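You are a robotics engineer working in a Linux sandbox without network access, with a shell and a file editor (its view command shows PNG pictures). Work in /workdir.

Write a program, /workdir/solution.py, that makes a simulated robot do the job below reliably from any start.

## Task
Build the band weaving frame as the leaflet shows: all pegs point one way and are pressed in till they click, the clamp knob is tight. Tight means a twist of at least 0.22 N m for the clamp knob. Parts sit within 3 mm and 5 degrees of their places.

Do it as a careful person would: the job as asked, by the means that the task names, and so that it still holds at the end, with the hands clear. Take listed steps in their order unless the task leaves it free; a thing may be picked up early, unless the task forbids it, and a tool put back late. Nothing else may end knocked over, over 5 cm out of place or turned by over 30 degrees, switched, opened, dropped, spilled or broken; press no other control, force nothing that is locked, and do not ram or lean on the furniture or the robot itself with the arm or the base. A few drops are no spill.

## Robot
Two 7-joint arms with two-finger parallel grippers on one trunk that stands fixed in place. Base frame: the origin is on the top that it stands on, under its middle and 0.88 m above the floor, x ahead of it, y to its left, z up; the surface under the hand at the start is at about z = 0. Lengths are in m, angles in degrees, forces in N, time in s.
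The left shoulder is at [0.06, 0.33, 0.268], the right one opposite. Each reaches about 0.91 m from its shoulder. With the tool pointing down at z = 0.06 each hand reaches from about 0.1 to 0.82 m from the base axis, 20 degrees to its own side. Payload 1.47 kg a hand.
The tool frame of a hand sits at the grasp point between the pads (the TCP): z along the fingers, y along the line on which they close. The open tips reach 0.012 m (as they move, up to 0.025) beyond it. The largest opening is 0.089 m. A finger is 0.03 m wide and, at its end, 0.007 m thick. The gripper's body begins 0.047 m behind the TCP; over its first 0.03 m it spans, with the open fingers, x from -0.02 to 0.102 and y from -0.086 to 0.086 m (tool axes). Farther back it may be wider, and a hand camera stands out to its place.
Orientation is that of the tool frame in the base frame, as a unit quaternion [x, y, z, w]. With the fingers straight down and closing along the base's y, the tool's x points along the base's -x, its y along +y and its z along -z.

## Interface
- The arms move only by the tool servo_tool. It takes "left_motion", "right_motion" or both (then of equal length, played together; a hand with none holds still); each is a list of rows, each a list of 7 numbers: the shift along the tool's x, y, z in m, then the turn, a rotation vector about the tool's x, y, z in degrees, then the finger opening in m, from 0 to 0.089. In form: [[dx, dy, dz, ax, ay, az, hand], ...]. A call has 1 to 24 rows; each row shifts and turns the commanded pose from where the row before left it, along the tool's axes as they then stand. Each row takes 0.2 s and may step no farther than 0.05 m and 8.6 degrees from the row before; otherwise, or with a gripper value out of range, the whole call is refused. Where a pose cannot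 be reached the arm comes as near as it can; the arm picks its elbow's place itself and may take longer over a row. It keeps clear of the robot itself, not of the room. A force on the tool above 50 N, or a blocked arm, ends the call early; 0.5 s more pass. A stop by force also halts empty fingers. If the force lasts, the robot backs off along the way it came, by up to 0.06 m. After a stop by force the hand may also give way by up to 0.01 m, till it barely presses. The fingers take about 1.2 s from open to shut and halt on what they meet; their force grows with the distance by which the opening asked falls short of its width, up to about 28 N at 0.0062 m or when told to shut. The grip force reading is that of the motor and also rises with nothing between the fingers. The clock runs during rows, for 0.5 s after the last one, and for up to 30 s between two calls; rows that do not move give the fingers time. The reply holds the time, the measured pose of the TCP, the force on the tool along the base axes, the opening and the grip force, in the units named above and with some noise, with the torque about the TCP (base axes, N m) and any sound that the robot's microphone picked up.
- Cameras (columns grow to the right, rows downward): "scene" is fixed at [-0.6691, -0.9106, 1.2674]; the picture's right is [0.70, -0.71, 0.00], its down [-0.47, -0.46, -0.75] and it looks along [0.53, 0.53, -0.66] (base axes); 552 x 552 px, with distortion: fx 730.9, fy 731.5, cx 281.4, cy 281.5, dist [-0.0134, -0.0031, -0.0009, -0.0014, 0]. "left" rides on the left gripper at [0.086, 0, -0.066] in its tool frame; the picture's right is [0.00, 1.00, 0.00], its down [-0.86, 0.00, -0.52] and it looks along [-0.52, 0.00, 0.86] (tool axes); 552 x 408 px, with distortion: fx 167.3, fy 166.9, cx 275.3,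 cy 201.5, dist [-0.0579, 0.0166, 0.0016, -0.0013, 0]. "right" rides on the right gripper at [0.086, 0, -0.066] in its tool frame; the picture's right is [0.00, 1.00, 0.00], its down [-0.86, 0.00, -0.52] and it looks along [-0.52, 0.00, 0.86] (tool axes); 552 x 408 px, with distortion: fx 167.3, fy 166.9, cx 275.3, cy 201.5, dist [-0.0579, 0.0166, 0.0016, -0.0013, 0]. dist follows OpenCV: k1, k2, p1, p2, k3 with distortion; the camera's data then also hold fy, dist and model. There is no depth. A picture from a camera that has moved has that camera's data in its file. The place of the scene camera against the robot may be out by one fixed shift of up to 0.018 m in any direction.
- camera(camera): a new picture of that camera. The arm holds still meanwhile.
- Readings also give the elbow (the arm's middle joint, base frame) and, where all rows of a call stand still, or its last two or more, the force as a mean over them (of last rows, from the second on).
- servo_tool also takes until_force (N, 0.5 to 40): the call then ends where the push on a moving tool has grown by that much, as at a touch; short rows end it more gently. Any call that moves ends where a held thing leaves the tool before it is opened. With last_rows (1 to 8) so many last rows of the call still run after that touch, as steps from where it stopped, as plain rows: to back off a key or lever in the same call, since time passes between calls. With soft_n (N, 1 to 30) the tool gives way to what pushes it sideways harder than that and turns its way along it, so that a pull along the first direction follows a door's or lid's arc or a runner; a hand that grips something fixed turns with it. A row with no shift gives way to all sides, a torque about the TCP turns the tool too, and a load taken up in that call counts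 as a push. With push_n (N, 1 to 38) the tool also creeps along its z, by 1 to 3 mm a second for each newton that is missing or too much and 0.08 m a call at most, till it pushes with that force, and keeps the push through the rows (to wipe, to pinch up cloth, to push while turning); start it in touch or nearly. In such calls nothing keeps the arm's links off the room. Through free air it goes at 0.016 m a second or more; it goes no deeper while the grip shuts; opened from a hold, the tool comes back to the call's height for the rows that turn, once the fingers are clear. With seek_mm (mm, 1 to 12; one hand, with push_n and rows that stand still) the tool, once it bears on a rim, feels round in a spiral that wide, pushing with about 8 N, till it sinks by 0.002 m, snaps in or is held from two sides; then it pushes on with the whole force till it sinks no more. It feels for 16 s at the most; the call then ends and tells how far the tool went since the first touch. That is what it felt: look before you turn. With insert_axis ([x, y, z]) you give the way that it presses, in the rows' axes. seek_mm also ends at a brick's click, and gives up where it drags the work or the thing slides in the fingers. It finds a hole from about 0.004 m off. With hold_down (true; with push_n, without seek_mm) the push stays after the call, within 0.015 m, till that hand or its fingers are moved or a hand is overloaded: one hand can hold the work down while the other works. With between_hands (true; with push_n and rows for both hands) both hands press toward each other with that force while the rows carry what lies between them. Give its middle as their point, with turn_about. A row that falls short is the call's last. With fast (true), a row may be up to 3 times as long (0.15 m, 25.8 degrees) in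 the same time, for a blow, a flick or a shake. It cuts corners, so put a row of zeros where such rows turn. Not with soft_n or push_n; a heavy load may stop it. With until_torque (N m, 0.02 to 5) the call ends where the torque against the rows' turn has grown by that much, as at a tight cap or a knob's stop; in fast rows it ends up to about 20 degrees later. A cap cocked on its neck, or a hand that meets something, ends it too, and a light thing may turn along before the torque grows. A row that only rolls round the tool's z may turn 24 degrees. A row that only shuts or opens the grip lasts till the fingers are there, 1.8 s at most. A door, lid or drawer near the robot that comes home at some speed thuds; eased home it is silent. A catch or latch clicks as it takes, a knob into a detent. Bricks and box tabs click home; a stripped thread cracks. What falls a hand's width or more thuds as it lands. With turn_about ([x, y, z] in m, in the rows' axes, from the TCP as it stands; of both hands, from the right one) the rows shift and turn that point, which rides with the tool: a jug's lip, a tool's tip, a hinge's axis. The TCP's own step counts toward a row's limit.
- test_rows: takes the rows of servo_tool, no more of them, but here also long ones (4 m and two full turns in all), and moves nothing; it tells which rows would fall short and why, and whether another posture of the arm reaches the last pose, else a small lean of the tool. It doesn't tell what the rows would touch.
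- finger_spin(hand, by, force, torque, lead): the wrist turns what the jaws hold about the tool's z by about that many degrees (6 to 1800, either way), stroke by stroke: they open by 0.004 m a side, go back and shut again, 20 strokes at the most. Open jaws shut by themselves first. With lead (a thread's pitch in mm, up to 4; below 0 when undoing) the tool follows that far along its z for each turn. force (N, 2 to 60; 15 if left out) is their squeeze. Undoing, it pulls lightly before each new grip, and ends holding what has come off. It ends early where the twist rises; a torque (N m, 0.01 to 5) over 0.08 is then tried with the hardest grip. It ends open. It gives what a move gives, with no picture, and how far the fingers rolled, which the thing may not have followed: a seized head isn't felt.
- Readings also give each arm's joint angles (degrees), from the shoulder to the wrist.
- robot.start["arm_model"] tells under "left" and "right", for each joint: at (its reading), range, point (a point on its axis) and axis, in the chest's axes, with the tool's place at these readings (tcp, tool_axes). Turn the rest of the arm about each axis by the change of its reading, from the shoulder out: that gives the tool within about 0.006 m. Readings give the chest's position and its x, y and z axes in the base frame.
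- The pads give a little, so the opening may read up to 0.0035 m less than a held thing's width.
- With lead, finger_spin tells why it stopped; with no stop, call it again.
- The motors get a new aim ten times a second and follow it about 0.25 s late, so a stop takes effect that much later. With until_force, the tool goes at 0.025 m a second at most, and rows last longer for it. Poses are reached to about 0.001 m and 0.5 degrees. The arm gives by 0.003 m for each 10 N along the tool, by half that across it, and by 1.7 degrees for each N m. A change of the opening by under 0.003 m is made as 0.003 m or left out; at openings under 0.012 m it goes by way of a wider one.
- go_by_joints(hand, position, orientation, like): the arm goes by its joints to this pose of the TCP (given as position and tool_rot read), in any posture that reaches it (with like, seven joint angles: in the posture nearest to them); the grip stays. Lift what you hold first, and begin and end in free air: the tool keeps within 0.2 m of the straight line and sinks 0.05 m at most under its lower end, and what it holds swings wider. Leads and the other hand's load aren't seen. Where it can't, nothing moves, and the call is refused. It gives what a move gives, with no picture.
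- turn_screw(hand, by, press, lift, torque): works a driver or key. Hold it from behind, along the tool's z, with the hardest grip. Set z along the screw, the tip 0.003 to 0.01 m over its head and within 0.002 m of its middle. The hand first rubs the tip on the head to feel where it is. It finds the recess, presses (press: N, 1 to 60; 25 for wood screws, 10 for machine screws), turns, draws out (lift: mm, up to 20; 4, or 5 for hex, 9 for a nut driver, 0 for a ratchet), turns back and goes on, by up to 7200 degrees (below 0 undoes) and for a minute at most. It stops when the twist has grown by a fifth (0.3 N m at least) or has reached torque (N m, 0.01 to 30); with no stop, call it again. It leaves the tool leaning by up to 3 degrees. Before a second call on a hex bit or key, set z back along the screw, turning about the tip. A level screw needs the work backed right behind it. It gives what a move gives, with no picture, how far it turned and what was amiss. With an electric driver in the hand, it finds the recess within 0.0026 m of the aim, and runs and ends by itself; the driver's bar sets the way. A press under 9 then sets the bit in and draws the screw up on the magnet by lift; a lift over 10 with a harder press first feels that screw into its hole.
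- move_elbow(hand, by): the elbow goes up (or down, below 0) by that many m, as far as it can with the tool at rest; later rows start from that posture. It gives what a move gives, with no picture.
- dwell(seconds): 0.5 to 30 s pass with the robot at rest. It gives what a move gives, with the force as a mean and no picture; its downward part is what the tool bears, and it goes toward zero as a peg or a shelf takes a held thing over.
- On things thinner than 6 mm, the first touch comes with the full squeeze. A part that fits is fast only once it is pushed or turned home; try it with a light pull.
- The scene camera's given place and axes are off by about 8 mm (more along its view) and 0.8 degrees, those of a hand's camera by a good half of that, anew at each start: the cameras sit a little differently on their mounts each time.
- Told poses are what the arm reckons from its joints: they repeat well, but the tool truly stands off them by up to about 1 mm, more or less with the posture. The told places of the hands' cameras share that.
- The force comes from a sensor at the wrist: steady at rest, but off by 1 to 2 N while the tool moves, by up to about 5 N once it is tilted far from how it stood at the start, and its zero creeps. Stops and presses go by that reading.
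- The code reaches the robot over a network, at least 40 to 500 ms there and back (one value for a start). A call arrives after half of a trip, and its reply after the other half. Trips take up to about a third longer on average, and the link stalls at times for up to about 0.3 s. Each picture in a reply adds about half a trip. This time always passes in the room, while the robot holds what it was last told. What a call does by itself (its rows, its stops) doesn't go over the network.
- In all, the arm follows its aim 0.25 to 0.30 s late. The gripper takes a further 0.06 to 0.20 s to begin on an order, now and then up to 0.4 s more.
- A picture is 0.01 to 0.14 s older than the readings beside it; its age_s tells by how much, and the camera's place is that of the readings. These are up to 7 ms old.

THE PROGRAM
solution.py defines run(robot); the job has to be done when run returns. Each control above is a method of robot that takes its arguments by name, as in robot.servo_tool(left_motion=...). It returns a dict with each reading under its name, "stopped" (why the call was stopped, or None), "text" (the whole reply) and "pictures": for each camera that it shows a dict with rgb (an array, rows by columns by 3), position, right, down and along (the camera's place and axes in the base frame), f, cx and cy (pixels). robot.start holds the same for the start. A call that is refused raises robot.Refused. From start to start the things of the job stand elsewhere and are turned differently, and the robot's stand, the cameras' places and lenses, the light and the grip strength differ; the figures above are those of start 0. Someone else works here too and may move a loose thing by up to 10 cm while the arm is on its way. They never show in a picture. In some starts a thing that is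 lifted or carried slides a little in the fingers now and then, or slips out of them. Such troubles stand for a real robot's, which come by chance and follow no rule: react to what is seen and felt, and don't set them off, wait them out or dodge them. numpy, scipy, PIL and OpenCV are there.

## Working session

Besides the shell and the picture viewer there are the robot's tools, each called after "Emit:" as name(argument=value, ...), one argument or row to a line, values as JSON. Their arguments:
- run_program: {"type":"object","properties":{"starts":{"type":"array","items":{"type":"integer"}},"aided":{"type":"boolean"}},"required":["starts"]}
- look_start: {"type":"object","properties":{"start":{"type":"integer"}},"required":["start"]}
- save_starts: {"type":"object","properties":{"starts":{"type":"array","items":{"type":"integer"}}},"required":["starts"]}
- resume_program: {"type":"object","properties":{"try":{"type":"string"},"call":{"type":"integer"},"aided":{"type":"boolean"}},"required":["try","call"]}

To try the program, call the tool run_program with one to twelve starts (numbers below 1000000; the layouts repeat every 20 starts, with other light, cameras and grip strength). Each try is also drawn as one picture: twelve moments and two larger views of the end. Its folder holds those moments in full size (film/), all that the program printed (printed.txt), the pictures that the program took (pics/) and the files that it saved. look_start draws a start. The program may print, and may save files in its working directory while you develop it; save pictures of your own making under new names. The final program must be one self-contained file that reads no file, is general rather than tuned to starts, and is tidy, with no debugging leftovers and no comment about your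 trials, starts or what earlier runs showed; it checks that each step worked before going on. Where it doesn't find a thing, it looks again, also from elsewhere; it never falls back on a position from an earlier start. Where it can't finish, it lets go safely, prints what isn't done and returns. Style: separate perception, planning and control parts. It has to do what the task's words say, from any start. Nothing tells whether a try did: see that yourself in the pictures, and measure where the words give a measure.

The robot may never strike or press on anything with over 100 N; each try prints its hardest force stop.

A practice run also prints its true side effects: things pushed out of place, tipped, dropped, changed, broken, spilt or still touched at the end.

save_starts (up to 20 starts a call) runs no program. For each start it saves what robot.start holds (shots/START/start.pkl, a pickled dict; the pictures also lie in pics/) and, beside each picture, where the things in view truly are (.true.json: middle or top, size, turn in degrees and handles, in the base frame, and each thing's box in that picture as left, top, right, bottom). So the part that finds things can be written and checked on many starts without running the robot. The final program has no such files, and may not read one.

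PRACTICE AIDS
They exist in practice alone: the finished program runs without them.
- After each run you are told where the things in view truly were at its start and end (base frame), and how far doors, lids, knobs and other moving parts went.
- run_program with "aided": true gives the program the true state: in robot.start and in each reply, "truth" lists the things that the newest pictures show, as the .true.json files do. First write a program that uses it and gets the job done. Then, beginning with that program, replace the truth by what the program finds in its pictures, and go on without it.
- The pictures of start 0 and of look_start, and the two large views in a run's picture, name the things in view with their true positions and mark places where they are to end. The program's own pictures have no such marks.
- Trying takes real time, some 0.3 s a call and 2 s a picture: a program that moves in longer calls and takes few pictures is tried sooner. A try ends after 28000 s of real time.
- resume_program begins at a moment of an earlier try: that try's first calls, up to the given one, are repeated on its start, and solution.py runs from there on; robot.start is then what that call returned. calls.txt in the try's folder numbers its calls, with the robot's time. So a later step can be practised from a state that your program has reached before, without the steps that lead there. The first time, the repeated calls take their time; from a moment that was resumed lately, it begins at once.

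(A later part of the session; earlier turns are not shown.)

Emit:
run_program(
  starts=[31,33,34,35,36],
  aided=true,
)

```text
start 31: the program ran to its end; ended at 1022 s after 481 calls; force stops 0; side effects: none; picture: runs/034_start31/film.png
truly, at the start (base frame, m): weaving frame base middle [0.304, -0.131, 0.053], turned -74.0 degrees; short frame post middle [0.246, -0.363, 0.01], turned -90.0 degrees; tall frame post middle [0.273, -0.425, 0.01], turned -91.0 degrees; tension block middle [0.32, 0.104, 0.031], turned -89.0 degrees; brass washer middle [0.206, 0.162, 0.019], turned -89.0 degrees; warp peg middle [0.214, 0.313, 0.024], turned -89.0 degrees; dark heddle peg middle [0.215, 0.267, 0.024], turned -89.0 degrees; warp peg middle [0.216, 0.221, 0.024], turned -89.0 degrees; warp peg middle [0.334, 0.315, 0.024], turned -89.0 degrees; warp peg middle [0.335, 0.269, 0.024], turned -89.0 degrees; warp peg middle [0.336, 0.223, 0.024], turned -89.0 degrees; warp peg middle [0.336, 0.177, 0.024], turned -89.0 degrees; clamp knob middle [0.207, 0.092, 0.018], turned -89.0 degrees; stapler arm middle [0.311, 0.414, 0.041], turned to -0.0 degrees (shut 0.0, open 9.0); weaving frame leaflet middle [0.53, -0.055, 0.133], turned -90.0 degrees; mount board card middle [0.45, 0.32, 0.002], turned -90.0 degrees
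truly, at the end (base frame, m): weaving frame base middle [0.305, -0.13, 0.053], turned 98.0 degrees; short frame post middle [0.267, -0.155, 0.119], turned 98.0 degrees; tall frame post middle [0.248, -0.022, 0.137], turned 98.0 degrees; tension block middle [0.313, -0.254, 0.066], turned 100.0 degrees; brass washer middle [0.281, -0.26, 0.086], turned 135.0 degrees; warp peg middle [0.214, 0.313, 0.024], turned -89.0 degrees; dark heddle peg middle [0.215, 0.267, 0.024], turned -89.0 degrees; warp peg middle [0.216, 0.221, 0.024], turned -89.0 degrees; warp peg middle [0.334, 0.315, 0.024], turned -89.0 degrees; warp peg middle [0.335, 0.269, 0.024], turned -89.0 degrees; warp peg middle [0.336, 0.223, 0.024], turned -89.0 degrees; warp peg middle [0.336, 0.177, 0.024], turned -89.0 degrees; clamp knob middle [0.281, -0.26, 0.098], turned 22.0 degrees; kitchen scale tare button middle [0.214, -0.625, 0.019], slid to -0.0 (shut 0.0, open 0.002); rubber stamp middle [0.12, 0.51, 0.039], turned -90.0 degrees; bag sealer plug middle [0.393, -0.77, 0.085], turned -90.0 degrees
truly, parts that move: stapler arm turns from 0 (shut) to 9 (open) degrees: -0 at the start, -0 to -0 on the way, -0 at the end; mailing carton front flap turns from 0 (shut) to 170 (open) degrees: 100 at the start, 100 to 100 on the way, 100 at the end; gummed tape dispenser lever turns from 0 (shut) to 65 (open) degrees: -0 at the start, -0 to -0 on the way, -0 at the end; kitchen scale tare button slides from 0 (shut) to 2 (open) mm: -0 at the start, -0 to -0 on the way, -0 at the end
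the washer: the base is not where it was
The frame is built.
calls 481 real 1943s cpu 92s

start 33: the program ran to its end; ended at 867 s after 463 calls; force stops 0; side effects: none; picture: runs/034_start33/film.png
truly, at the start (base frame, m): weaving frame base middle [0.257, 0.058, 0.053], turned 94.0 degrees; short frame post middle [0.179, -0.146, 0.01], turned -94.0 degrees; tall frame post middle [0.275, -0.244, 0.01], turned -92.0 degrees; tension block middle [0.309, 0.319, 0.031], turned -93.0 degrees; brass washer middle [0.199, 0.386, 0.019], turned -93.0 degrees; warp peg middle [0.219, 0.535, 0.024], turned -93.0 degrees; dark heddle peg middle [0.217, 0.49, 0.024], turned -93.0 degrees; warp peg middle [0.214, 0.444, 0.024], turned -93.0 degrees; warp peg middle [0.339, 0.528, 0.024], turned -93.0 degrees; warp peg middle [0.336, 0.482, 0.024], turned -93.0 degrees; warp peg middle [0.334, 0.436, 0.024], turned -93.0 degrees; warp peg middle [0.331, 0.39, 0.024], turned -93.0 degrees; clamp knob middle [0.195, 0.316, 0.018], turned -93.0 degrees; gummed tape dispenser lever middle [0.155, 0.872, 0.186], turned to -0.0 degrees (shut 0.0, open 65.0); rubber stamp middle [0.12, 0.71, 0.039], turned -90.0 degrees; weaving frame leaflet middle [0.53, 0.145, 0.133], turned -90.0 degrees
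truly, at the end (base frame, m): weaving frame base middle [0.299, 0.096, 0.053], turned 96.0 degrees; short frame post middle [0.259, 0.072, 0.119], turned 96.0 degrees; tall frame post middle [0.245, 0.206, 0.137], turned 96.0 degrees; tension block middle [0.301, -0.028, 0.066], turned 98.0 degrees; brass washer middle [0.27, -0.032, 0.086], turned -167.0 degrees; warp peg middle [0.219, 0.535, 0.024], turned -93.0 degrees; dark heddle peg middle [0.217, 0.489, 0.024], turned -93.0 degrees; warp peg middle [0.214, 0.444, 0.024], turned -93.0 degrees; warp peg middle [0.339, 0.528, 0.024], turned -93.0 degrees; warp peg middle [0.336, 0.482, 0.024], turned -93.0 degrees; warp peg middle [0.334, 0.436, 0.024], turned -93.0 degrees; warp peg middle [0.331, 0.39, 0.024], turned -93.0 degrees; clamp knob middle [0.27, -0.033, 0.098], turned -158.0 degrees; bag sealer arm middle [0.11, -0.784, 0.141], turned to 20.0 degrees (shut 20.0, open 0.0); gummed tape dispenser lever middle [0.155, 0.872, 0.186], turned to -0.0 degrees (shut 0.0, open 65.0); stapler arm middle [0.258, 0.613, 0.041], turned to -0.0 degrees (shut 0.0, open 9.0)
truly, parts that move: gummed tape dispenser lever turns from 0 (shut) to 65 (open) degrees: -0 at the start, -0 to -0 on the way, -0 at the end; stapler arm turns from 0 (shut) to 9 (open) degrees: -0 at the start, -0 to -0 on the way, -0 at the end; kitchen scale tare button slides from 0 (shut) to 2 (open) mm: -0 at the start, -0 to -0 on the way, -0 at the end; packing table top center drawer slides from 0 (shut) to 288 (open) mm: 0 at the start, 0 to 0 on the way, 0 at the end; mailing carton left flap turns from 0 (shut) to 170 (open) degrees: 110 at the start, 110 to 110 on the way, 110 at the end; bag sealer arm turns from 20 (shut) to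 0 (open) degrees: 20 at the start, 20 to 20 on the way, 20 at the end
setting the base before the robot: the pictures of the base do not agree
The frame is built.
calls 463 real 1751s cpu 77s

start 34: the program ran to its end; ended at 1460 s after 611 calls; force stops 1, the hardest at 50 N; side effects: none; picture: runs/034_start34/film.png
truly, at the start (base frame, m): weaving frame base middle [0.284, 0.063, 0.053], turned -85.0 degrees; short frame post middle [0.242, -0.145, 0.01], turned -85.0 degrees; tall frame post middle [0.212, -0.236, 0.01], turned -97.0 degrees; tension block middle [0.329, 0.317, 0.027], turned 90.0 degrees; brass washer middle [0.194, 0.364, 0.019], turned -87.0 degrees; warp peg middle [0.198, 0.515, 0.024], turned -87.0 degrees; dark heddle peg middle [0.2, 0.469, 0.024], turned -87.0 degrees; warp peg middle [0.202, 0.423, 0.024], turned -87.0 degrees; warp peg middle [0.318, 0.52, 0.024], turned -87.0 degrees; warp peg middle [0.32, 0.475, 0.024], turned -87.0 degrees; warp peg middle [0.322, 0.429, 0.024], turned -87.0 degrees; warp peg middle [0.324, 0.383, 0.024], turned -87.0 degrees; clamp knob middle [0.197, 0.294, 0.018], turned -87.0 degrees; gummed tape dispenser lever middle [0.155, 0.872, 0.186], turned to -0.0 degrees (shut 0.0, open 65.0); weaving frame leaflet middle [0.53, 0.145, 0.133], turned -90.0 degrees; mailing carton front flap middle [0.665, -0.115, 0.139], turned to 100.0 degrees (shut 0.0, open 170.0)
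truly, at the end (base frame, m): weaving frame base middle [0.277, 0.098, 0.053], turned 91.0 degrees; short frame post middle [0.236, 0.077, 0.119], turned 91.0 degrees; tall frame post middle [0.233, 0.212, 0.137], turned 91.0 degrees; tension block middle [0.27, -0.026, 0.066], turned 92.0 degrees; brass washer middle [0.255, -0.02, 0.086], turned 102.0 degrees; warp peg middle [0.198, 0.515, 0.024], turned -87.0 degrees; dark heddle peg middle [0.2, 0.469, 0.024], turned -87.0 degrees; warp peg middle [0.202, 0.423, 0.024], turned -87.0 degrees; warp peg middle [0.318, 0.52, 0.024], turned -87.0 degrees; warp peg middle [0.32, 0.475, 0.024], turned -87.0 degrees; warp peg middle [0.322, 0.429, 0.024], turned -87.0 degrees; warp peg middle [0.324, 0.383, 0.024], turned -87.0 degrees; clamp knob middle [0.238, -0.028, 0.098], turned 166.0 degrees; bag sealer arm middle [0.11, -0.784, 0.141], turned to 20.0 degrees (shut 20.0, open 0.0); gummed tape dispenser lever middle [0.155, 0.872, 0.186], turned to -0.0 degrees (shut 0.0, open 65.0); bag sealer plug middle [0.393, -0.57, 0.085], turned -90.0 degrees
truly, parts that move: gummed tape dispenser lever turns from 0 (shut) to 65 (open) degrees: -0 at the start, -0 to -0 on the way, -0 at the end; mailing carton front flap turns from 0 (shut) to 170 (open) degrees: 100 at the start, 100 to 100 on the way, 100 at the end; stapler arm turns from 0 (shut) to 9 (open) degrees: -0 at the start, -0 to -0 on the way, -0 at the end; kitchen scale tare button slides from 0 (shut) to 2 (open) mm: -0 at the start, -0 to -0 on the way, -0 at the end; bag sealer arm turns from 20 (shut) to 0 (open) degrees: 20 at the start, 20 to 20 on the way, 20 at the end
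the washer: the washer is not seen in its place
the washer: the base is not where it was
The frame is built.
calls 611 real 2907s cpu 130s

start 35: the program ran to its end; ended at 905 s after 413 calls; force stops 0; side effects: none; picture: runs/034_start35/film.png
truly, at the start (base frame, m): weaving frame base middle [0.238, 0.064, 0.053], turned -119.0 degrees; short frame post middle [0.23, -0.155, 0.01], turned -89.0 degrees; tall frame post middle [0.22, -0.227, 0.01], turned -93.0 degrees; tension block middle [0.323, 0.31, 0.031], turned -90.0 degrees; brass washer middle [0.21, 0.37, 0.019], turned -90.0 degrees; warp peg middle [0.221, 0.521, 0.024], turned -90.0 degrees; dark heddle peg middle [0.221, 0.475, 0.024], turned -90.0 degrees; warp peg middle [0.221, 0.429, 0.024], turned -90.0 degrees; warp peg middle [0.341, 0.521, 0.024], turned -90.0 degrees; warp peg middle [0.341, 0.475, 0.024], turned -90.0 degrees; warp peg middle [0.341, 0.429, 0.024], turned -90.0 degrees; warp peg middle [0.341, 0.383, 0.024], turned -90.0 degrees; clamp knob middle [0.21, 0.3, 0.018], turned -90.0 degrees; gummed tape dispenser lever middle [0.155, 0.872, 0.186], turned to -0.0 degrees (shut 0.0, open 65.0); weaving frame leaflet middle [0.53, 0.145, 0.133], turned -90.0 degrees; rolled tape measure middle [0.39, -0.15, 0.009], turned 90.0 degrees
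truly, at the end (base frame, m): weaving frame base middle [0.303, 0.097, 0.053], turned 92.0 degrees; short frame post middle [0.261, 0.075, 0.119], turned 92.0 degrees; tall frame post middle [0.258, 0.21, 0.137], turned 92.0 degrees; tension block middle [0.296, -0.027, 0.066], turned 94.0 degrees; brass washer middle [0.265, -0.029, 0.086], turned -168.0 degrees; warp peg middle [0.221, 0.521, 0.024], turned -90.0 degrees; dark heddle peg middle [0.221, 0.475, 0.024], turned -90.0 degrees; warp peg middle [0.221, 0.429, 0.024], turned -90.0 degrees; warp peg middle [0.341, 0.521, 0.024], turned -90.0 degrees; warp peg middle [0.341, 0.475, 0.024], turned -90.0 degrees; warp peg middle [0.341, 0.429, 0.024], turned -90.0 degrees; warp peg middle [0.341, 0.383, 0.024], turned -90.0 degrees; clamp knob middle [0.265, -0.03, 0.098], turned -177.0 degrees; bag sealer arm middle [0.11, -0.784, 0.141], turned to 20.0 degrees (shut 20.0, open 0.0); gummed tape dispenser lever middle [0.155, 0.872, 0.186], turned to -0.0 degrees (shut 0.0, open 65.0); bag sealer plug middle [0.393, -0.57, 0.085], turned -90.0 degrees
truly, parts that move: gummed tape dispenser lever turns from 0 (shut) to 65 (open) degrees: -0 at the start, -0 to -0 on the way, -0 at the end; stapler arm turns from 0 (shut) to 9 (open) degrees: -0 at the start, -0 to -0 on the way, -0 at the end; kitchen scale tare button slides from 0 (shut) to 2 (open) mm: -0 at the start, -0 to -0 on the way, -0 at the end; bag sealer arm turns from 20 (shut) to 0 (open) degrees: 20 at the start, 20 to 20 on the way, 20 at the end
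The frame is built.
calls 413 real 1817s cpu 74s

start 36: the program ran to its end; ended at 958 s after 501 calls; force stops 0; side effects: none; picture: runs/034_start36/film.png
truly, at the start (base frame, m): weaving frame base middle [0.246, 0.053, 0.053], turned -176.0 degrees; short frame post middle [0.184, -0.149, 0.01], turned -93.0 degrees; tall frame post middle [0.22, -0.237, 0.01], turned -85.0 degrees; tension block middle [0.317, 0.317, 0.031], turned -91.0 degrees; brass washer middle [0.205, 0.38, 0.019], turned -91.0 degrees; warp peg middle [0.22, 0.53, 0.024], turned -91.0 degrees; dark heddle peg middle [0.219, 0.484, 0.024], turned -91.0 degrees; warp peg middle [0.218, 0.438, 0.024], turned -91.0 degrees; warp peg middle [0.34, 0.527, 0.024], turned -91.0 degrees; warp peg middle [0.339, 0.481, 0.024], turned -91.0 degrees; warp peg middle [0.338, 0.435, 0.024], turned -91.0 degrees; warp peg middle [0.337, 0.389, 0.024], turned -91.0 degrees; clamp knob middle [0.204, 0.31, 0.018], turned -91.0 degrees; gummed tape dispenser lever middle [0.155, 0.872, 0.186], turned to -0.0 degrees (shut 0.0, open 65.0); weaving frame leaflet middle [0.53, 0.145, 0.133], turned -90.0 degrees; rubber stamp middle [0.12, 0.71, 0.039], turned -90.0 degrees
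truly, at the end (base frame, m): weaving frame base middle [0.29, 0.109, 0.053], turned 95.0 degrees; short frame post middle [0.25, 0.086, 0.119], turned 95.0 degrees; tall frame post middle [0.238, 0.22, 0.137], turned 95.0 degrees; tension block middle [0.29, -0.015, 0.066], turned 96.0 degrees; brass washer middle [0.258, -0.018, 0.086], turned -176.0 degrees; dark heddle peg middle [0.218, 0.487, 0.024], turned -91.0 degrees; warp peg middle [0.218, 0.441, 0.024], turned -91.0 degrees; warp peg middle [0.339, 0.531, 0.024], turned -91.0 degrees; warp peg middle [0.338, 0.485, 0.024], turned -91.0 degrees; warp peg middle [0.338, 0.439, 0.024], turned -91.0 degrees; warp peg middle [0.337, 0.393, 0.024], turned -91.0 degrees; clamp knob middle [0.259, -0.019, 0.098], turned 152.0 degrees; bag sealer arm middle [0.11, -0.784, 0.141], turned to 20.0 degrees (shut 20.0, open 0.0); gummed tape dispenser lever middle [0.155, 0.872, 0.186], turned to -0.0 degrees (shut 0.0, open 65.0); bag sealer plug middle [0.393, -0.57, 0.085], turned -90.0 degrees; rubber stamp middle [0.12, 0.71, 0.039], turned -90.0 degrees
truly, parts that move: gummed tape dispenser lever turns from 0 (shut) to 65 (open) degrees: -0 at the start, -0 to -0 on the way, -0 at the end; stapler arm turns from 0 (shut) to 9 (open) degrees: -0 at the start, -0 to -0 on the way, -0 at the end; kitchen scale tare button slides from 0 (shut) to 2 (open) mm: -0 at the start, -0 to -0 on the way, -0 at the end; packing table top center drawer slides from 0 (shut) to 288 (open) mm: 0 at the start, 0 to 0 on the way, 0 at the end; bag sealer arm turns from 20 (shut) to 0 (open) degrees: 20 at the start, 20 to 20 on the way, 20 at the end; mailing carton front flap turns from 0 (shut) to 170 (open) degrees: 100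 at the start, 100 to 100 on the way, 100 at the end
the tension block: the tension block is not where it was
the clamp knob: the base is not where it was
The frame is built.
calls 501 real 1925s cpu 88s
```

```bash
cd /workdir/tmp; grep -h SEEK ../runs/034_start3*/log.txt | cut -c1-260 | sed 's/the left tool went since the first touch/went/; s/the right tool went since the first touch/went/'
```

```text
 308    602 SEEK washer 0 0 8 out 11.6 at 4.7 -4.4 t 18.4 F[ 0.  -0.4  6.8] None ["right joints allow a turn about the tool's z of: [360.0, -80.0]", 'went: [0.0026, -0.0056, -0.0001]']
 314    612 SEEK washer 2.5 0 8 out 11.8 at 1.0 -1.3 t 3.4 F[-1.4 -1.1  4.5] stopped in row 1 (right hand): it sank and bears again, or is held from two sides; the commanded pose is now the measured one ["right joints allow a turn about the tool's z of: [360.0
 319    623 SEEK washer -2.5 0 5 out 12.1 at 0.7 -0.9 t 5.5 F[ 0.5 -1.6  3. ] stopped in row 1 (right hand): it sank and bears again, or is held from two sides; the commanded pose is now the measured one ["right joints allow a turn about the tool's z of: [280.
 325    636 SEEK washer 0 2.5 8 out 12.1 at 0.1 -1.2 t 6.9 F[-0.3 -0.4  6.1] stopped in row 1 (right hand): it sank and bears again, or is held from two sides; the commanded pose is now the measured one ["right joints allow a turn about the tool's z of: [270.0
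 331    649 SEEK washer 0 -2.5 5 out 12.2 at -0.5 -0.8 t 6.7 F[0.5 0.7 3. ] stopped in row 1 (right hand): it sank and bears again, or is held from two sides; the commanded pose is now the measured one ["right joints allow a turn about the tool's z of: [220.0,
 335    660 SEEK washer -3.5 2 8 out 12.3 at -0.3 -0.6 t 6.7 F[-0.5 -1.   6. ] stopped in row 1 (right hand): it sank and bears again, or is held from two sides; the commanded pose is now the measured one ["right joints allow a turn about the tool's z of: [220
 340    672 SEEK washer 3.5 -2 8 out 14.1 at -0.3 -1.1 t 6.4 F[ 0.  -0.3  6.1] stopped in row 1 (right hand): it sank and bears again, or is held from two sides; the commanded pose is now the measured one ["right joints allow a turn about the tool's z of: [230
 345    695 SEEK washer 0 0 5 out 14.5 at -4.3 -3.1 t 18.3 F[ 0.3 -1.   3.7] None ["right joints allow a turn about the tool's z of: [180.0, -80.0]", 'went: [-0.0052, -0.0013, 0.0]']
 374    765 SEEK clamp knob 0 0 8 out -1.0 at 3.6 -5.3 t 18.4 F[-0.7 -0.3  7.3] None ["left joints allow a turn about the tool's z of: [210.0, -170.0]", 'went: [0.0023, 0.0068, -0.0012]']
 381    779 SEEK clamp knob 2.5 0 8 out -0.0 at 5.2 -2.0 t 6.2 F[-0.4  0.5  6.2] stopped in row 1 (left hand): it sank and bears again, or is held from two sides; the commanded pose is now the measured one ["left joints allow a turn about the tool's z of: [210
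 386    790 SEEK clamp knob -2.5 0 5 out 0.6 at 0.4 1.1 t 5.7 F[0.1 0.7 3.5] stopped in row 1 (left hand): it sank and bears again, or is held from two sides; the commanded pose is now the measured one ["left joints allow a turn about the tool's z of: [210.0, 
 391    802 SEEK clamp knob 0 2.5 8 out 0.4 at 2.4 1.3 t 6.3 F[0.8 1.  5.9] stopped in row 1 (left hand): it sank and bears again, or is held from two sides; the commanded pose is now the measured one ["left joints allow a turn about the tool's z of: [210.0, -
 398    815 SEEK clamp knob 0 -2.5 5 out 0.2 at -0.0 0.7 t 5.4 F[-0.2  0.2  3.5] stopped in row 1 (left hand): it sank and bears again, or is held from two sides; the commanded pose is now the measured one ["left joints allow a turn about the tool's z of: [210
 402    828 SEEK clamp knob -3.5 2 8 out 0.5 at 0.6 0.6 t 9.3 F[-0.1  0.2  6.9] stopped in row 1 (left hand): it sank and bears again, or is held from two sides; the commanded pose is now the measured one ["left joints allow a turn about the tool's z of: [210.
 406    839 SEEK clamp knob 3.5 -2 8 out 0.5 at 1.4 1.4 t 7.0 F[-0.1  1.   6.5] stopped in row 1 (left hand): it sank and bears again, or is held from two sides; the commanded pose is now the measured one ["left joints allow a turn about the tool's z of: [210.
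 411    854 SEEK clamp knob 0 0 5 out 0.4 at 2.3 0.9 t 9.3 F[-0.6 -0.4  4.3] stopped in row 1 (left hand): it sank and bears again, or is held from two sides; the commanded pose is now the measured one ["left joints allow a turn about the tool's z of: [210.0, 
 293    477 SEEK washer 0 0 8 out 8.3 at 3.1 -0.3 t 7.6 F[-1.   0.6  6.6] stopped in row 1 (left hand): it sank and bears again, or is held from two sides; the commanded pose is now the measured one ["left joints allow a turn about the tool's z of: [190.0, -18
 300    494 SEEK washer 2.5 0 8 out 7.4 at 2.8 -0.6 t 10.0 F[-1.1  0.6  6.7] stopped in row 1 (left hand): it sank and bears again, or is held from two sides; the commanded pose is now the measured one ["left joints allow a turn about the tool's z of: [190.0, 
 306    511 SEEK washer -2.5 0 5 out 7.6 at 2.2 -0.1 t 11.6 F[-0.   0.4  4.2] stopped in row 1 (left hand): it sank and bears again, or is held from two sides; the commanded pose is now the measured one ["left joints allow a turn about the tool's z of: [230.0,
 312    524 SEEK washer 0 2.5 8 out 7.7 at 3.5 0.4 t 6.4 F[0.6 1.6 6.1] stopped in row 1 (left hand): it sank and bears again, or is held from two sides; the commanded pose is now the measured one ["left joints allow a turn about the tool's z of: [230.0, -180.
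 319    536 SEEK washer 0 -2.5 5 out 8.2 at 2.1 -0.0 t 6.0 F[-0.8  1.2  3.3] stopped in row 1 (left hand): it sank and bears again, or is held from two sides; the commanded pose is now the measured one ["left joints allow a turn about the tool's z of: [230.0, 
 325    551 SEEK washer -3.5 2 8 out 11.2 at -8.9 2.4 t 9.1 F[0.2 0.1 6.9] stopped in row 1 (left hand): it sank and bears again, or is held from two sides; the commanded pose is now the measured one ["left joints allow a turn about the tool's z of: [220.0, -1
 330    574 SEEK washer 3.5 -2 8 out 8.8 at 3.9 -4.3 t 18.2 F[-0.4 -0.1  7.3] None ["left joints allow a turn about the tool's z of: [230.0, -180.0]", 'went: [0.0024, 0.0036, -0.0047]']
 336    588 SEEK washer 0 0 5 out 11.4 at 3.3 0.7 t 8.3 F[-0.1  0.7  4.1] stopped in row 1 (left hand): it sank and bears again, or is held from two sides; the commanded pose is now the measured one ["left joints allow a turn about the tool's z of: [190.0, -18
 365    650 SEEK clamp knob 0 0 8 out 1.1 at 6.3 3.3 t 18.2 F[ 0.3 -0.6  7.1] None ["left joints allow a turn about the tool's z of: [230.0, -180.0]", 'went: [-0.0075, 0.0029, -0.0013]']
 371    660 SEEK clamp knob 2.5 0 8 out -0.3 at 0.2 -1.2 t 4.7 F[0.5 0.7 5.4] stopped in row 1 (left hand): it sank and bears again, or is held from two sides; the commanded pose is now the measured one ["left joints allow a turn about the tool's z of: [230.0,
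 377    672 SEEK clamp knob -2.5 0 5 out 2.1 at -0.0 -0.7 t 5.8 F[-0.   0.6  3.4] stopped in row 1 (left hand): it sank and bears again, or is held from two sides; the commanded pose is now the measured one ["left joints allow a turn about the tool's z of: [23
 381    681 SEEK clamp knob 0 2.5 8 out 2.1 at 0.8 -0.2 t 5.7 F[-0.1  0.4  6.1] stopped in row 1 (left hand): it sank and bears again, or is held from two sides; the commanded pose is now the measured one ["left joints allow a turn about the tool's z of: [230.
 385    689 SEEK clamp knob 0 -2.5 5 out 2.6 at -0.8 -1.1 t 4.0 F[0.1 0.1 2.6] stopped in row 1 (left hand): it sank and bears again, or is held from two sides; the commanded pose is now the measured one ["left joints allow a turn about the tool's z of: [230.0
 391    700 SEEK clamp knob -3.5 2 8 out 1.0 at -0.7 -0.9 t 5.9 F[-0.1  0.8  6.1] stopped in row 1 (left hand): it sank and bears again, or is held from two sides; the commanded pose is now the measured one ["left joints allow a turn about the tool's z of: [23
 397    710 SEEK clamp knob 3.5 -2 8 out 2.6 at 1.5 -0.6 t 4.1 F[0.  0.5 5.1] stopped in row 1 (left hand): it sank and bears again, or is held from two sides; the commanded pose is now the measured one ["left joints allow a turn about the tool's z of: [230.0,
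 403    727 SEEK clamp knob 0 0 5 out 2.4 at 6.2 2.2 t 11.5 F[-0.  -0.1  4. ] stopped in row 1 (left hand): it sank and bears again, or is held from two sides; the commanded pose is now the measured one ["left joints allow a turn about the tool's z of: [230.0,
 268    573 SEEK washer 0 0 8 out 8.1 at 9.3 2.8 t 18.3 F[ 0.4 -1.3  8.5] None ["left joints allow a turn about the tool's z of: [190.0, -180.0]", 'went: [-0.0077, 0.007, 0.0002]']
 274    593 SEEK washer 2.5 0 8 out 7.4 at -2.4 -2.8 t 12.4 F[ 1.  -1.4  8.1] stopped in row 1 (left hand): it sank and bears again, or is held from two sides; the commanded pose is now the measured one ["left joints allow a turn about the tool's z of: [230.0,
 280    607 SEEK washer -2.5 0 5 out 6.7 at -8.3 -0.8 t 6.8 F[ 0.1 -1.8  4.6] stopped in row 1 (left hand): it sank and bears again, or is held from two sides; the commanded pose is now the measured one ["left joints allow a turn about the tool's z of: [230.0,
 285    629 SEEK washer 0 2.5 8 out 7.4 at -3.4 -1.6 t 15.9 F[ 1.3 -3.   8. ] stopped in row 1 (left hand): it sank and bears again, or is held from two sides; the commanded pose is now the measured one ["left joints allow a turn about the tool's z of: [230.0,
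 290    642 SEEK washer 0 -2.5 5 out 9.1 at -7.2 -1.0 t 7.0 F[ 0.6 -2.2  4.6] stopped in row 1 (left hand): it sank and bears again, or is held from two sides; the commanded pose is now the measured one ["left joints allow a turn about the tool's z of: [230.0,
 296    668 SEEK washer -3.5 2 8 out 9.0 at -11.4 8.7 t 18.5 F[ 1.1 -2.   8.6] None ["left joints allow a turn about the tool's z of: [230.0, -180.0]", 'went: [-0.003, -0.0091, -0.0007]']
 303    684 SEEK washer 3.5 -2 8 out 9.7 at -3.5 -0.1 t 7.5 F[-0.3 -1.   7.5] stopped in row 1 (left hand): it sank and bears again, or is held from two sides; the commanded pose is now the measured one ["left joints allow a turn about the tool's z of: [230.0,
 308    695 SEEK washer 0 0 5 out 11.5 at -3.3 0.9 t 4.6 F[ 1.1 -2.5  3.7] stopped in row 1 (left hand): it sank and bears again, or is held from two sides; the commanded pose is now the measured one ["left joints allow a turn about the tool's z of: [230.0, -1
 389    848 SEEK washer 0 0 8 out 10.0 at 3.5 -1.6 t 5.9 F[-0.9 -1.1  5.8] stopped in row 1 (right hand): it sank and bears again, or is held from two sides; the commanded pose is now the measured one ["right joints allow a turn about the tool's z of: [160.0, 
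 395    874 SEEK washer 2.5 0 8 out 10.2 at 0.9 6.8 t 18.9 F[ 1.1 -1.6  7.2] None ["right joints allow a turn about the tool's z of: [160.0, -190.0]", 'went: [0.0055, -0.0048, 0.0001]']
 452    985 SEEK washer 0 0 8 out 10.4 at -3.5 4.4 t 14.1 F[ 0.9 -1.3  7.1] stopped in row 1 (right hand): it sank and bears again, or is held from two sides; the commanded pose is now the measured one ["right joints allow a turn about the tool's z of: [150.0,
 457   1004 SEEK washer 2.5 0 8 out 10.1 at 6.7 -0.6 t 12.5 F[ 0.5 -1.6  7.1] stopped in row 1 (right hand): it sank and bears again, or is held from two sides; the commanded pose is now the measured one ["right joints allow a turn about the tool's z of: [140.
 462   1028 SEEK washer -2.5 0 5 out 10.7 at 1.3 -0.1 t 18.9 F[ 0.4 -1.1  4.3] None ["right joints allow a turn about the tool's z of: [140.0, -200.0]", 'went: [-0.0045, -0.0008, 0.0001]']
 469   1044 SEEK washer 0 2.5 8 out 10.4 at 4.6 -0.4 t 7.4 F[ 0.7 -2.7  6.3] stopped in row 1 (right hand): the force on the tool passed its limit at 50 N (the readings are from after the stop); the commanded pose is now the measured one ["right joints allow a
 475   1070 SEEK washer 0 -2.5 5 out 9.5 at -3.6 3.6 t 19.0 F[ 0.3 -1.1  4.2] None ["right joints allow a turn about the tool's z of: [140.0, -200.0]", 'went: [0.0043, -0.0059, -0.0001]']
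 480   1095 SEEK washer -3.5 2 8 out 10.8 at -1.1 6.1 t 18.5 F[ 0.3 -1.2  7.1] None ["right joints allow a turn about the tool's z of: [140.0, -200.0]", 'went: [-0.0032, -0.0045, -0.0002]']
 486   1110 SEEK washer 3.5 -2 8 out 10.4 at 4.0 -0.8 t 7.7 F[-0.6 -2.1  6.3] stopped in row 1 (right hand): it sank and bears again, or is held from two sides; the commanded pose is now the measured one ["right joints allow a turn about the tool's z of: [140.
 492   1136 SEEK washer 0 0 5 out 10.2 at -3.6 1.1 t 19.0 F[ 0.6 -1.3  4. ] None ["right joints allow a turn about the tool's z of: [140.0, -200.0]", 'went: [0.0038, -0.0013, 0.0]']
 519   1198 SEEK clamp knob 0 0 8 out 1.3 at 4.4 1.4 t 8.5 F[ 0.6 -2.1  7.6] stopped in row 1 (left hand): it sank and bears again, or is held from two sides; the commanded pose is now the measured one ["left joints allow a turn about the tool's z of: [190.0, 
 525   1210 SEEK clamp knob 2.5 0 8 out 1.9 at -0.8 0.4 t 5.2 F[ 0.4 -0.8  7.5] stopped in row 1 (left hand): it sank and bears again, or is held from two sides; the commanded pose is now the measured one ["left joints allow a turn about the tool's z of: [190.
 529   1220 SEEK clamp knob -2.5 0 5 out 1.1 at -0.9 0.2 t 5.1 F[ 0.4 -0.4  4.4] stopped in row 1 (left hand): it sank and bears again, or is held from two sides; the commanded pose is now the measured one ["left joints allow a turn about the tool's z of: [190
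 533   1242 SEEK clamp knob 0 2.5 8 out 0.5 at 10.5 2.6 t 17.6 F[ 1.3 -0.8  8.5] None ["left joints allow a turn about the tool's z of: [230.0, -180.0]", 'went: [-0.0073, 0.0086, -0.0009]']
 539   1254 SEEK clamp knob 0 -2.5 5 out 3.8 at -0.3 -4.2 t 4.9 F[ 0.9 -0.3  4.6] stopped in row 1 (left hand): it sank and bears again, or is held from two sides; the commanded pose is now the measured one ["left joints allow a turn about the tool's z of: [19
 544   1270 SEEK clamp knob -3.5 2 8 out 1.0 at 0.4 -0.6 t 9.6 F[ 0.7 -0.6  8.4] stopped in row 1 (left hand): it sank and bears again, or is held from two sides; the commanded pose is now the measured one ["left joints allow a turn about the tool's z of: [230
 548   1282 SEEK clamp knob 3.5 -2 8 out 1.9 at -0.7 0.7 t 7.7 F[ 0.6 -0.5  8.1] stopped in row 1 (left hand): it sank and bears again, or is held from two sides; the commanded pose is now the measured one ["left joints allow a turn about the tool's z of: [230
 553   1295 SEEK clamp knob 0 0 5 out 2.3 at 0.6 1.1 t 7.9 F[ 0.5 -0.6  5.2] stopped in row 1 (left hand): it sank and bears again, or is held from two sides; the commanded pose is now the measured one ["left joints allow a turn about the tool's z of: [230.0, 
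 244    485 SEEK washer 0 0 8 out 9.8 at 7.4 0.3 t 18.4 F[-1.1 -0.2  7.3] None ["left joints allow a turn about the tool's z of: [190.0, -180.0]", 'went: [-0.0049, 0.0064, 0.0]']
 250    495 SEEK washer 2.5 0 8 out 10.0 at 3.7 -0.3 t 3.5 F[-1.8  1.6  5. ] stopped in row 1 (left hand): it sank and bears again, or is held from two sides; the commanded pose is now the measured one ["left joints allow a turn about the tool's z of: [220.0, 
 255    505 SEEK washer -2.5 0 5 out 8.6 at -0.9 0.3 t 4.8 F[-2.   0.8  2.8] stopped in row 1 (left hand): it sank and bears again, or is held from two sides; the commanded pose is now the measured one ["left joints allow a turn about the tool's z of: [220.0, 
 260    529 SEEK washer 0 2.5 8 out 8.5 at 6.5 -5.4 t 18.4 F[-0.4  0.3  7.5] None ["left joints allow a turn about the tool's z of: [220.0, -180.0]", 'went: [0.0018, 0.0097, 0.0]']
 266    543 SEEK washer 0 -2.5 5 out 8.7 at 0.5 -0.5 t 6.3 F[-1.6  0.1  3.4] stopped in row 1 (left hand): it sank and bears again, or is held from two sides; the commanded pose is now the measured one ["left joints allow a turn about the tool's z of: [220.0, 
 271    555 SEEK washer -3.5 2 8 out 9.1 at 0.6 -0.9 t 6.5 F[-1.2  0.2  6.5] stopped in row 1 (left hand): it sank and bears again, or is held from two sides; the commanded pose is now the measured one ["left joints allow a turn about the tool's z of: [220.0, 
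 278    571 SEEK washer 3.5 -2 8 out 9.7 at 1.1 0.6 t 8.3 F[-1.  -0.1  7. ] stopped in row 1 (left hand): it sank and bears again, or is held from two sides; the commanded pose is now the measured one ["left joints allow a turn about the tool's z of: [220.0, -
 283    584 SEEK washer 0 0 5 out 10.6 at -0.6 -0.6 t 8.0 F[-1.3 -0.   3.9] stopped in row 1 (left hand): it sank and bears again, or is held from two sides; the commanded pose is now the measured one ["left joints allow a turn about the tool's z of: [220.0, -
 307    633 SEEK clamp knob 0 0 8 out 0.5 at 4.3 -0.1 t 6.2 F[-1.5  0.2  6.4] stopped in row 1 (left hand): it sank and bears again, or is held from two sides; the commanded pose is now the measured one ["left joints allow a turn about the tool's z of: [230.0,
 312    657 SEEK clamp knob 2.5 0 8 out 1.3 at 10.1 4.7 t 18.4 F[-1.1 -0.3  7.4] None ["left joints allow a turn about the tool's z of: [230.0, -180.0]", 'went: [-0.0082, 0.0036, -0.0002]']
 318    674 SEEK clamp knob -2.5 0 5 out 3.0 at -7.2 -1.6 t 10.5 F[-1.1  0.   4.3] stopped in row 1 (left hand): it sank and bears again, or is held from two sides; the commanded pose is now the measured one ["left joints allow a turn about the tool's z of: [2
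 324    689 SEEK clamp knob 0 2.5 8 out 1.0 at 3.5 0.7 t 8.4 F[-1.  -0.   6.9] stopped in row 1 (left hand): it sank and bears again, or is held from two sides; the commanded pose is now the measured one ["left joints allow a turn about the tool's z of: [230.0
 329    702 SEEK clamp knob 0 -2.5 5 out 0.9 at 3.3 -0.1 t 7.1 F[-1.5 -0.3  3.6] stopped in row 1 (left hand): it sank and bears again, or is held from two sides; the commanded pose is now the measured one ["left joints allow a turn about the tool's z of: [230
 334    714 SEEK clamp knob -3.5 2 8 out 3.6 at -8.3 5.0 t 6.6 F[-1.3  0.1  6.7] stopped in row 1 (left hand): it sank and bears again, or is held from two sides; the commanded pose is now the measured one ["left joints allow a turn about the tool's z of: [230
 339    724 SEEK clamp knob 3.5 -2 8 out 1.1 at 3.7 0.8 t 5.3 F[-1.1  0.6  6.2] stopped in row 1 (left hand): it sank and bears again, or is held from two sides; the commanded pose is now the measured one ["left joints allow a turn about the tool's z of: [230.
 344    736 SEEK clamp knob 0 0 5 out 1.1 at 3.8 0.0 t 6.6 F[-1.1  0.3  3.7] stopped in row 1 (left hand): it sank and bears again, or is held from two sides; the commanded pose is now the measured one ["left joints allow a turn about the tool's z of: [230.0, 
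 290    475 SEEK washer 0 0 8 out 8.5 at -0.2 0.6 t 3.9 F[-0.7  1.6  4.4] stopped in row 1 (left hand): it sank and bears again, or is held from two sides; the commanded pose is now the measured one ["left joints allow a turn about the tool's z of: [230.0, -18
 294    497 SEEK washer 2.5 0 8 out 8.3 at -2.4 -1.7 t 18.6 F[ 0.3 -0.4  7. ] None ["left joints allow a turn about the tool's z of: [220.0, -180.0]", 'went: [0.0039, -0.0017, 0.0]']
 300    509 SEEK washer -2.5 0 5 out 8.8 at 0.3 -1.1 t 6.0 F[-0.2 -0.2  3.1] stopped in row 1 (left hand): it sank and bears again, or is held from two sides; the commanded pose is now the measured one ["left joints allow a turn about the tool's z of: [230.0, 
 305    521 SEEK washer 0 2.5 8 out 8.5 at 1.2 -1.2 t 6.6 F[-0.2 -0.2  6.1] stopped in row 1 (left hand): it sank and bears again, or is held from two sides; the commanded pose is now the measured one ["left joints allow a turn about the tool's z of: [230.0, -
 310    530 SEEK washer 0 -2.5 5 out 8.8 at 0.6 -0.9 t 5.4 F[-0.2  0.4  3. ] stopped in row 1 (left hand): it sank and bears again, or is held from two sides; the commanded pose is now the measured one ["left joints allow a turn about the tool's z of: [230.0, 
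 315    545 SEEK washer -3.5 2 8 out 8.4 at 0.9 -0.6 t 9.6 F[-0.2 -0.2  6.6] stopped in row 1 (left hand): it sank and bears again, or is held from two sides; the commanded pose is now the measured one ["left joints allow a turn about the tool's z of: [230.0, 
 319    554 SEEK washer 3.5 -2 8 out 8.8 at 1.2 -0.2 t 5.6 F[0.  0.4 5.7] stopped in row 1 (left hand): it sank and bears again, or is held from two sides; the commanded pose is now the measured one ["left joints allow a turn about the tool's z of: [230.0, -18
 324    562 SEEK washer 0 0 5 out 9.4 at -0.0 -0.3 t 3.5 F[-0.2  0.6  1.6] stopped in row 1 (left hand): it sank and bears again, or is held from two sides; the commanded pose is now the measured one ["left joints allow a turn about the tool's z of: [230.0, -1
 351    620 SEEK clamp knob 0 0 8 out 1.1 at 11.7 5.6 t 15.0 F[0.5 0.3 6.5] None ["left joints allow a turn about the tool's z of: [190.0, -170.0]", 'went: [-0.0118, 0.0053, -0.0005]']
 401    704 SEEK clamp knob 0 0 8 out 0.4 at 5.1 5.2 t 18.2 F[-0.1 -0.7  6.8] None ["left joints allow a turn about the tool's z of: [170.0, -190.0]", 'went: [-0.0062, 0.0047, -0.0013]']
 406    729 SEEK clamp knob 2.5 0 8 out 0.9 at 7.7 -2.2 t 19.0 F[-0.4 -1.   6.5] None ["left joints allow a turn about the tool's z of: [170.0, -190.0]", 'went: [0.0015, 0.0079, -0.0009]']
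 412    741 SEEK clamp knob -2.5 0 5 out 0.9 at -0.3 0.8 t 5.8 F[-0.  -0.1  3.1] stopped in row 1 (left hand): it sank and bears again, or is held from two sides; the commanded pose is now the measured one ["left joints allow a turn about the tool's z of: [170
 416    753 SEEK clamp knob 0 2.5 8 out 1.4 at 3.5 5.1 t 8.1 F[0.8 0.1 5.8] stopped in row 1 (left hand): it sank and bears again, or is held from two sides; the commanded pose is now the measured one ["left joints allow a turn about the tool's z of: [170.0, -
 422    764 SEEK clamp knob 0 -2.5 5 out 1.4 at -0.3 1.1 t 5.6 F[-0.2 -0.3  2.9] stopped in row 1 (left hand): it sank and bears again, or is held from two sides; the commanded pose is now the measured one ["left joints allow a turn about the tool's z of: [170
 427    775 SEEK clamp knob -3.5 2 8 out 1.2 at -0.4 -0.1 t 6.1 F[-0.6 -0.1  5.9] stopped in row 1 (left hand): it sank and bears again, or is held from two sides; the commanded pose is now the measured one ["left joints allow a turn about the tool's z of: [17
 431    785 SEEK clamp knob 3.5 -2 8 out 1.6 at -0.2 1.1 t 6.9 F[-0.5  0.1  6.2] stopped in row 1 (left hand): it sank and bears again, or is held from two sides; the commanded pose is now the measured one ["left joints allow a turn about the tool's z of: [170
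 436    808 SEEK clamp knob 0 0 5 out 1.3 at 1.6 3.0 t 18.6 F[-0.6 -0.6  3.7] None ["left joints allow a turn about the tool's z of: [170.0, -190.0]", 'went: [-0.0034, 0.0017, -0.0001]']
```

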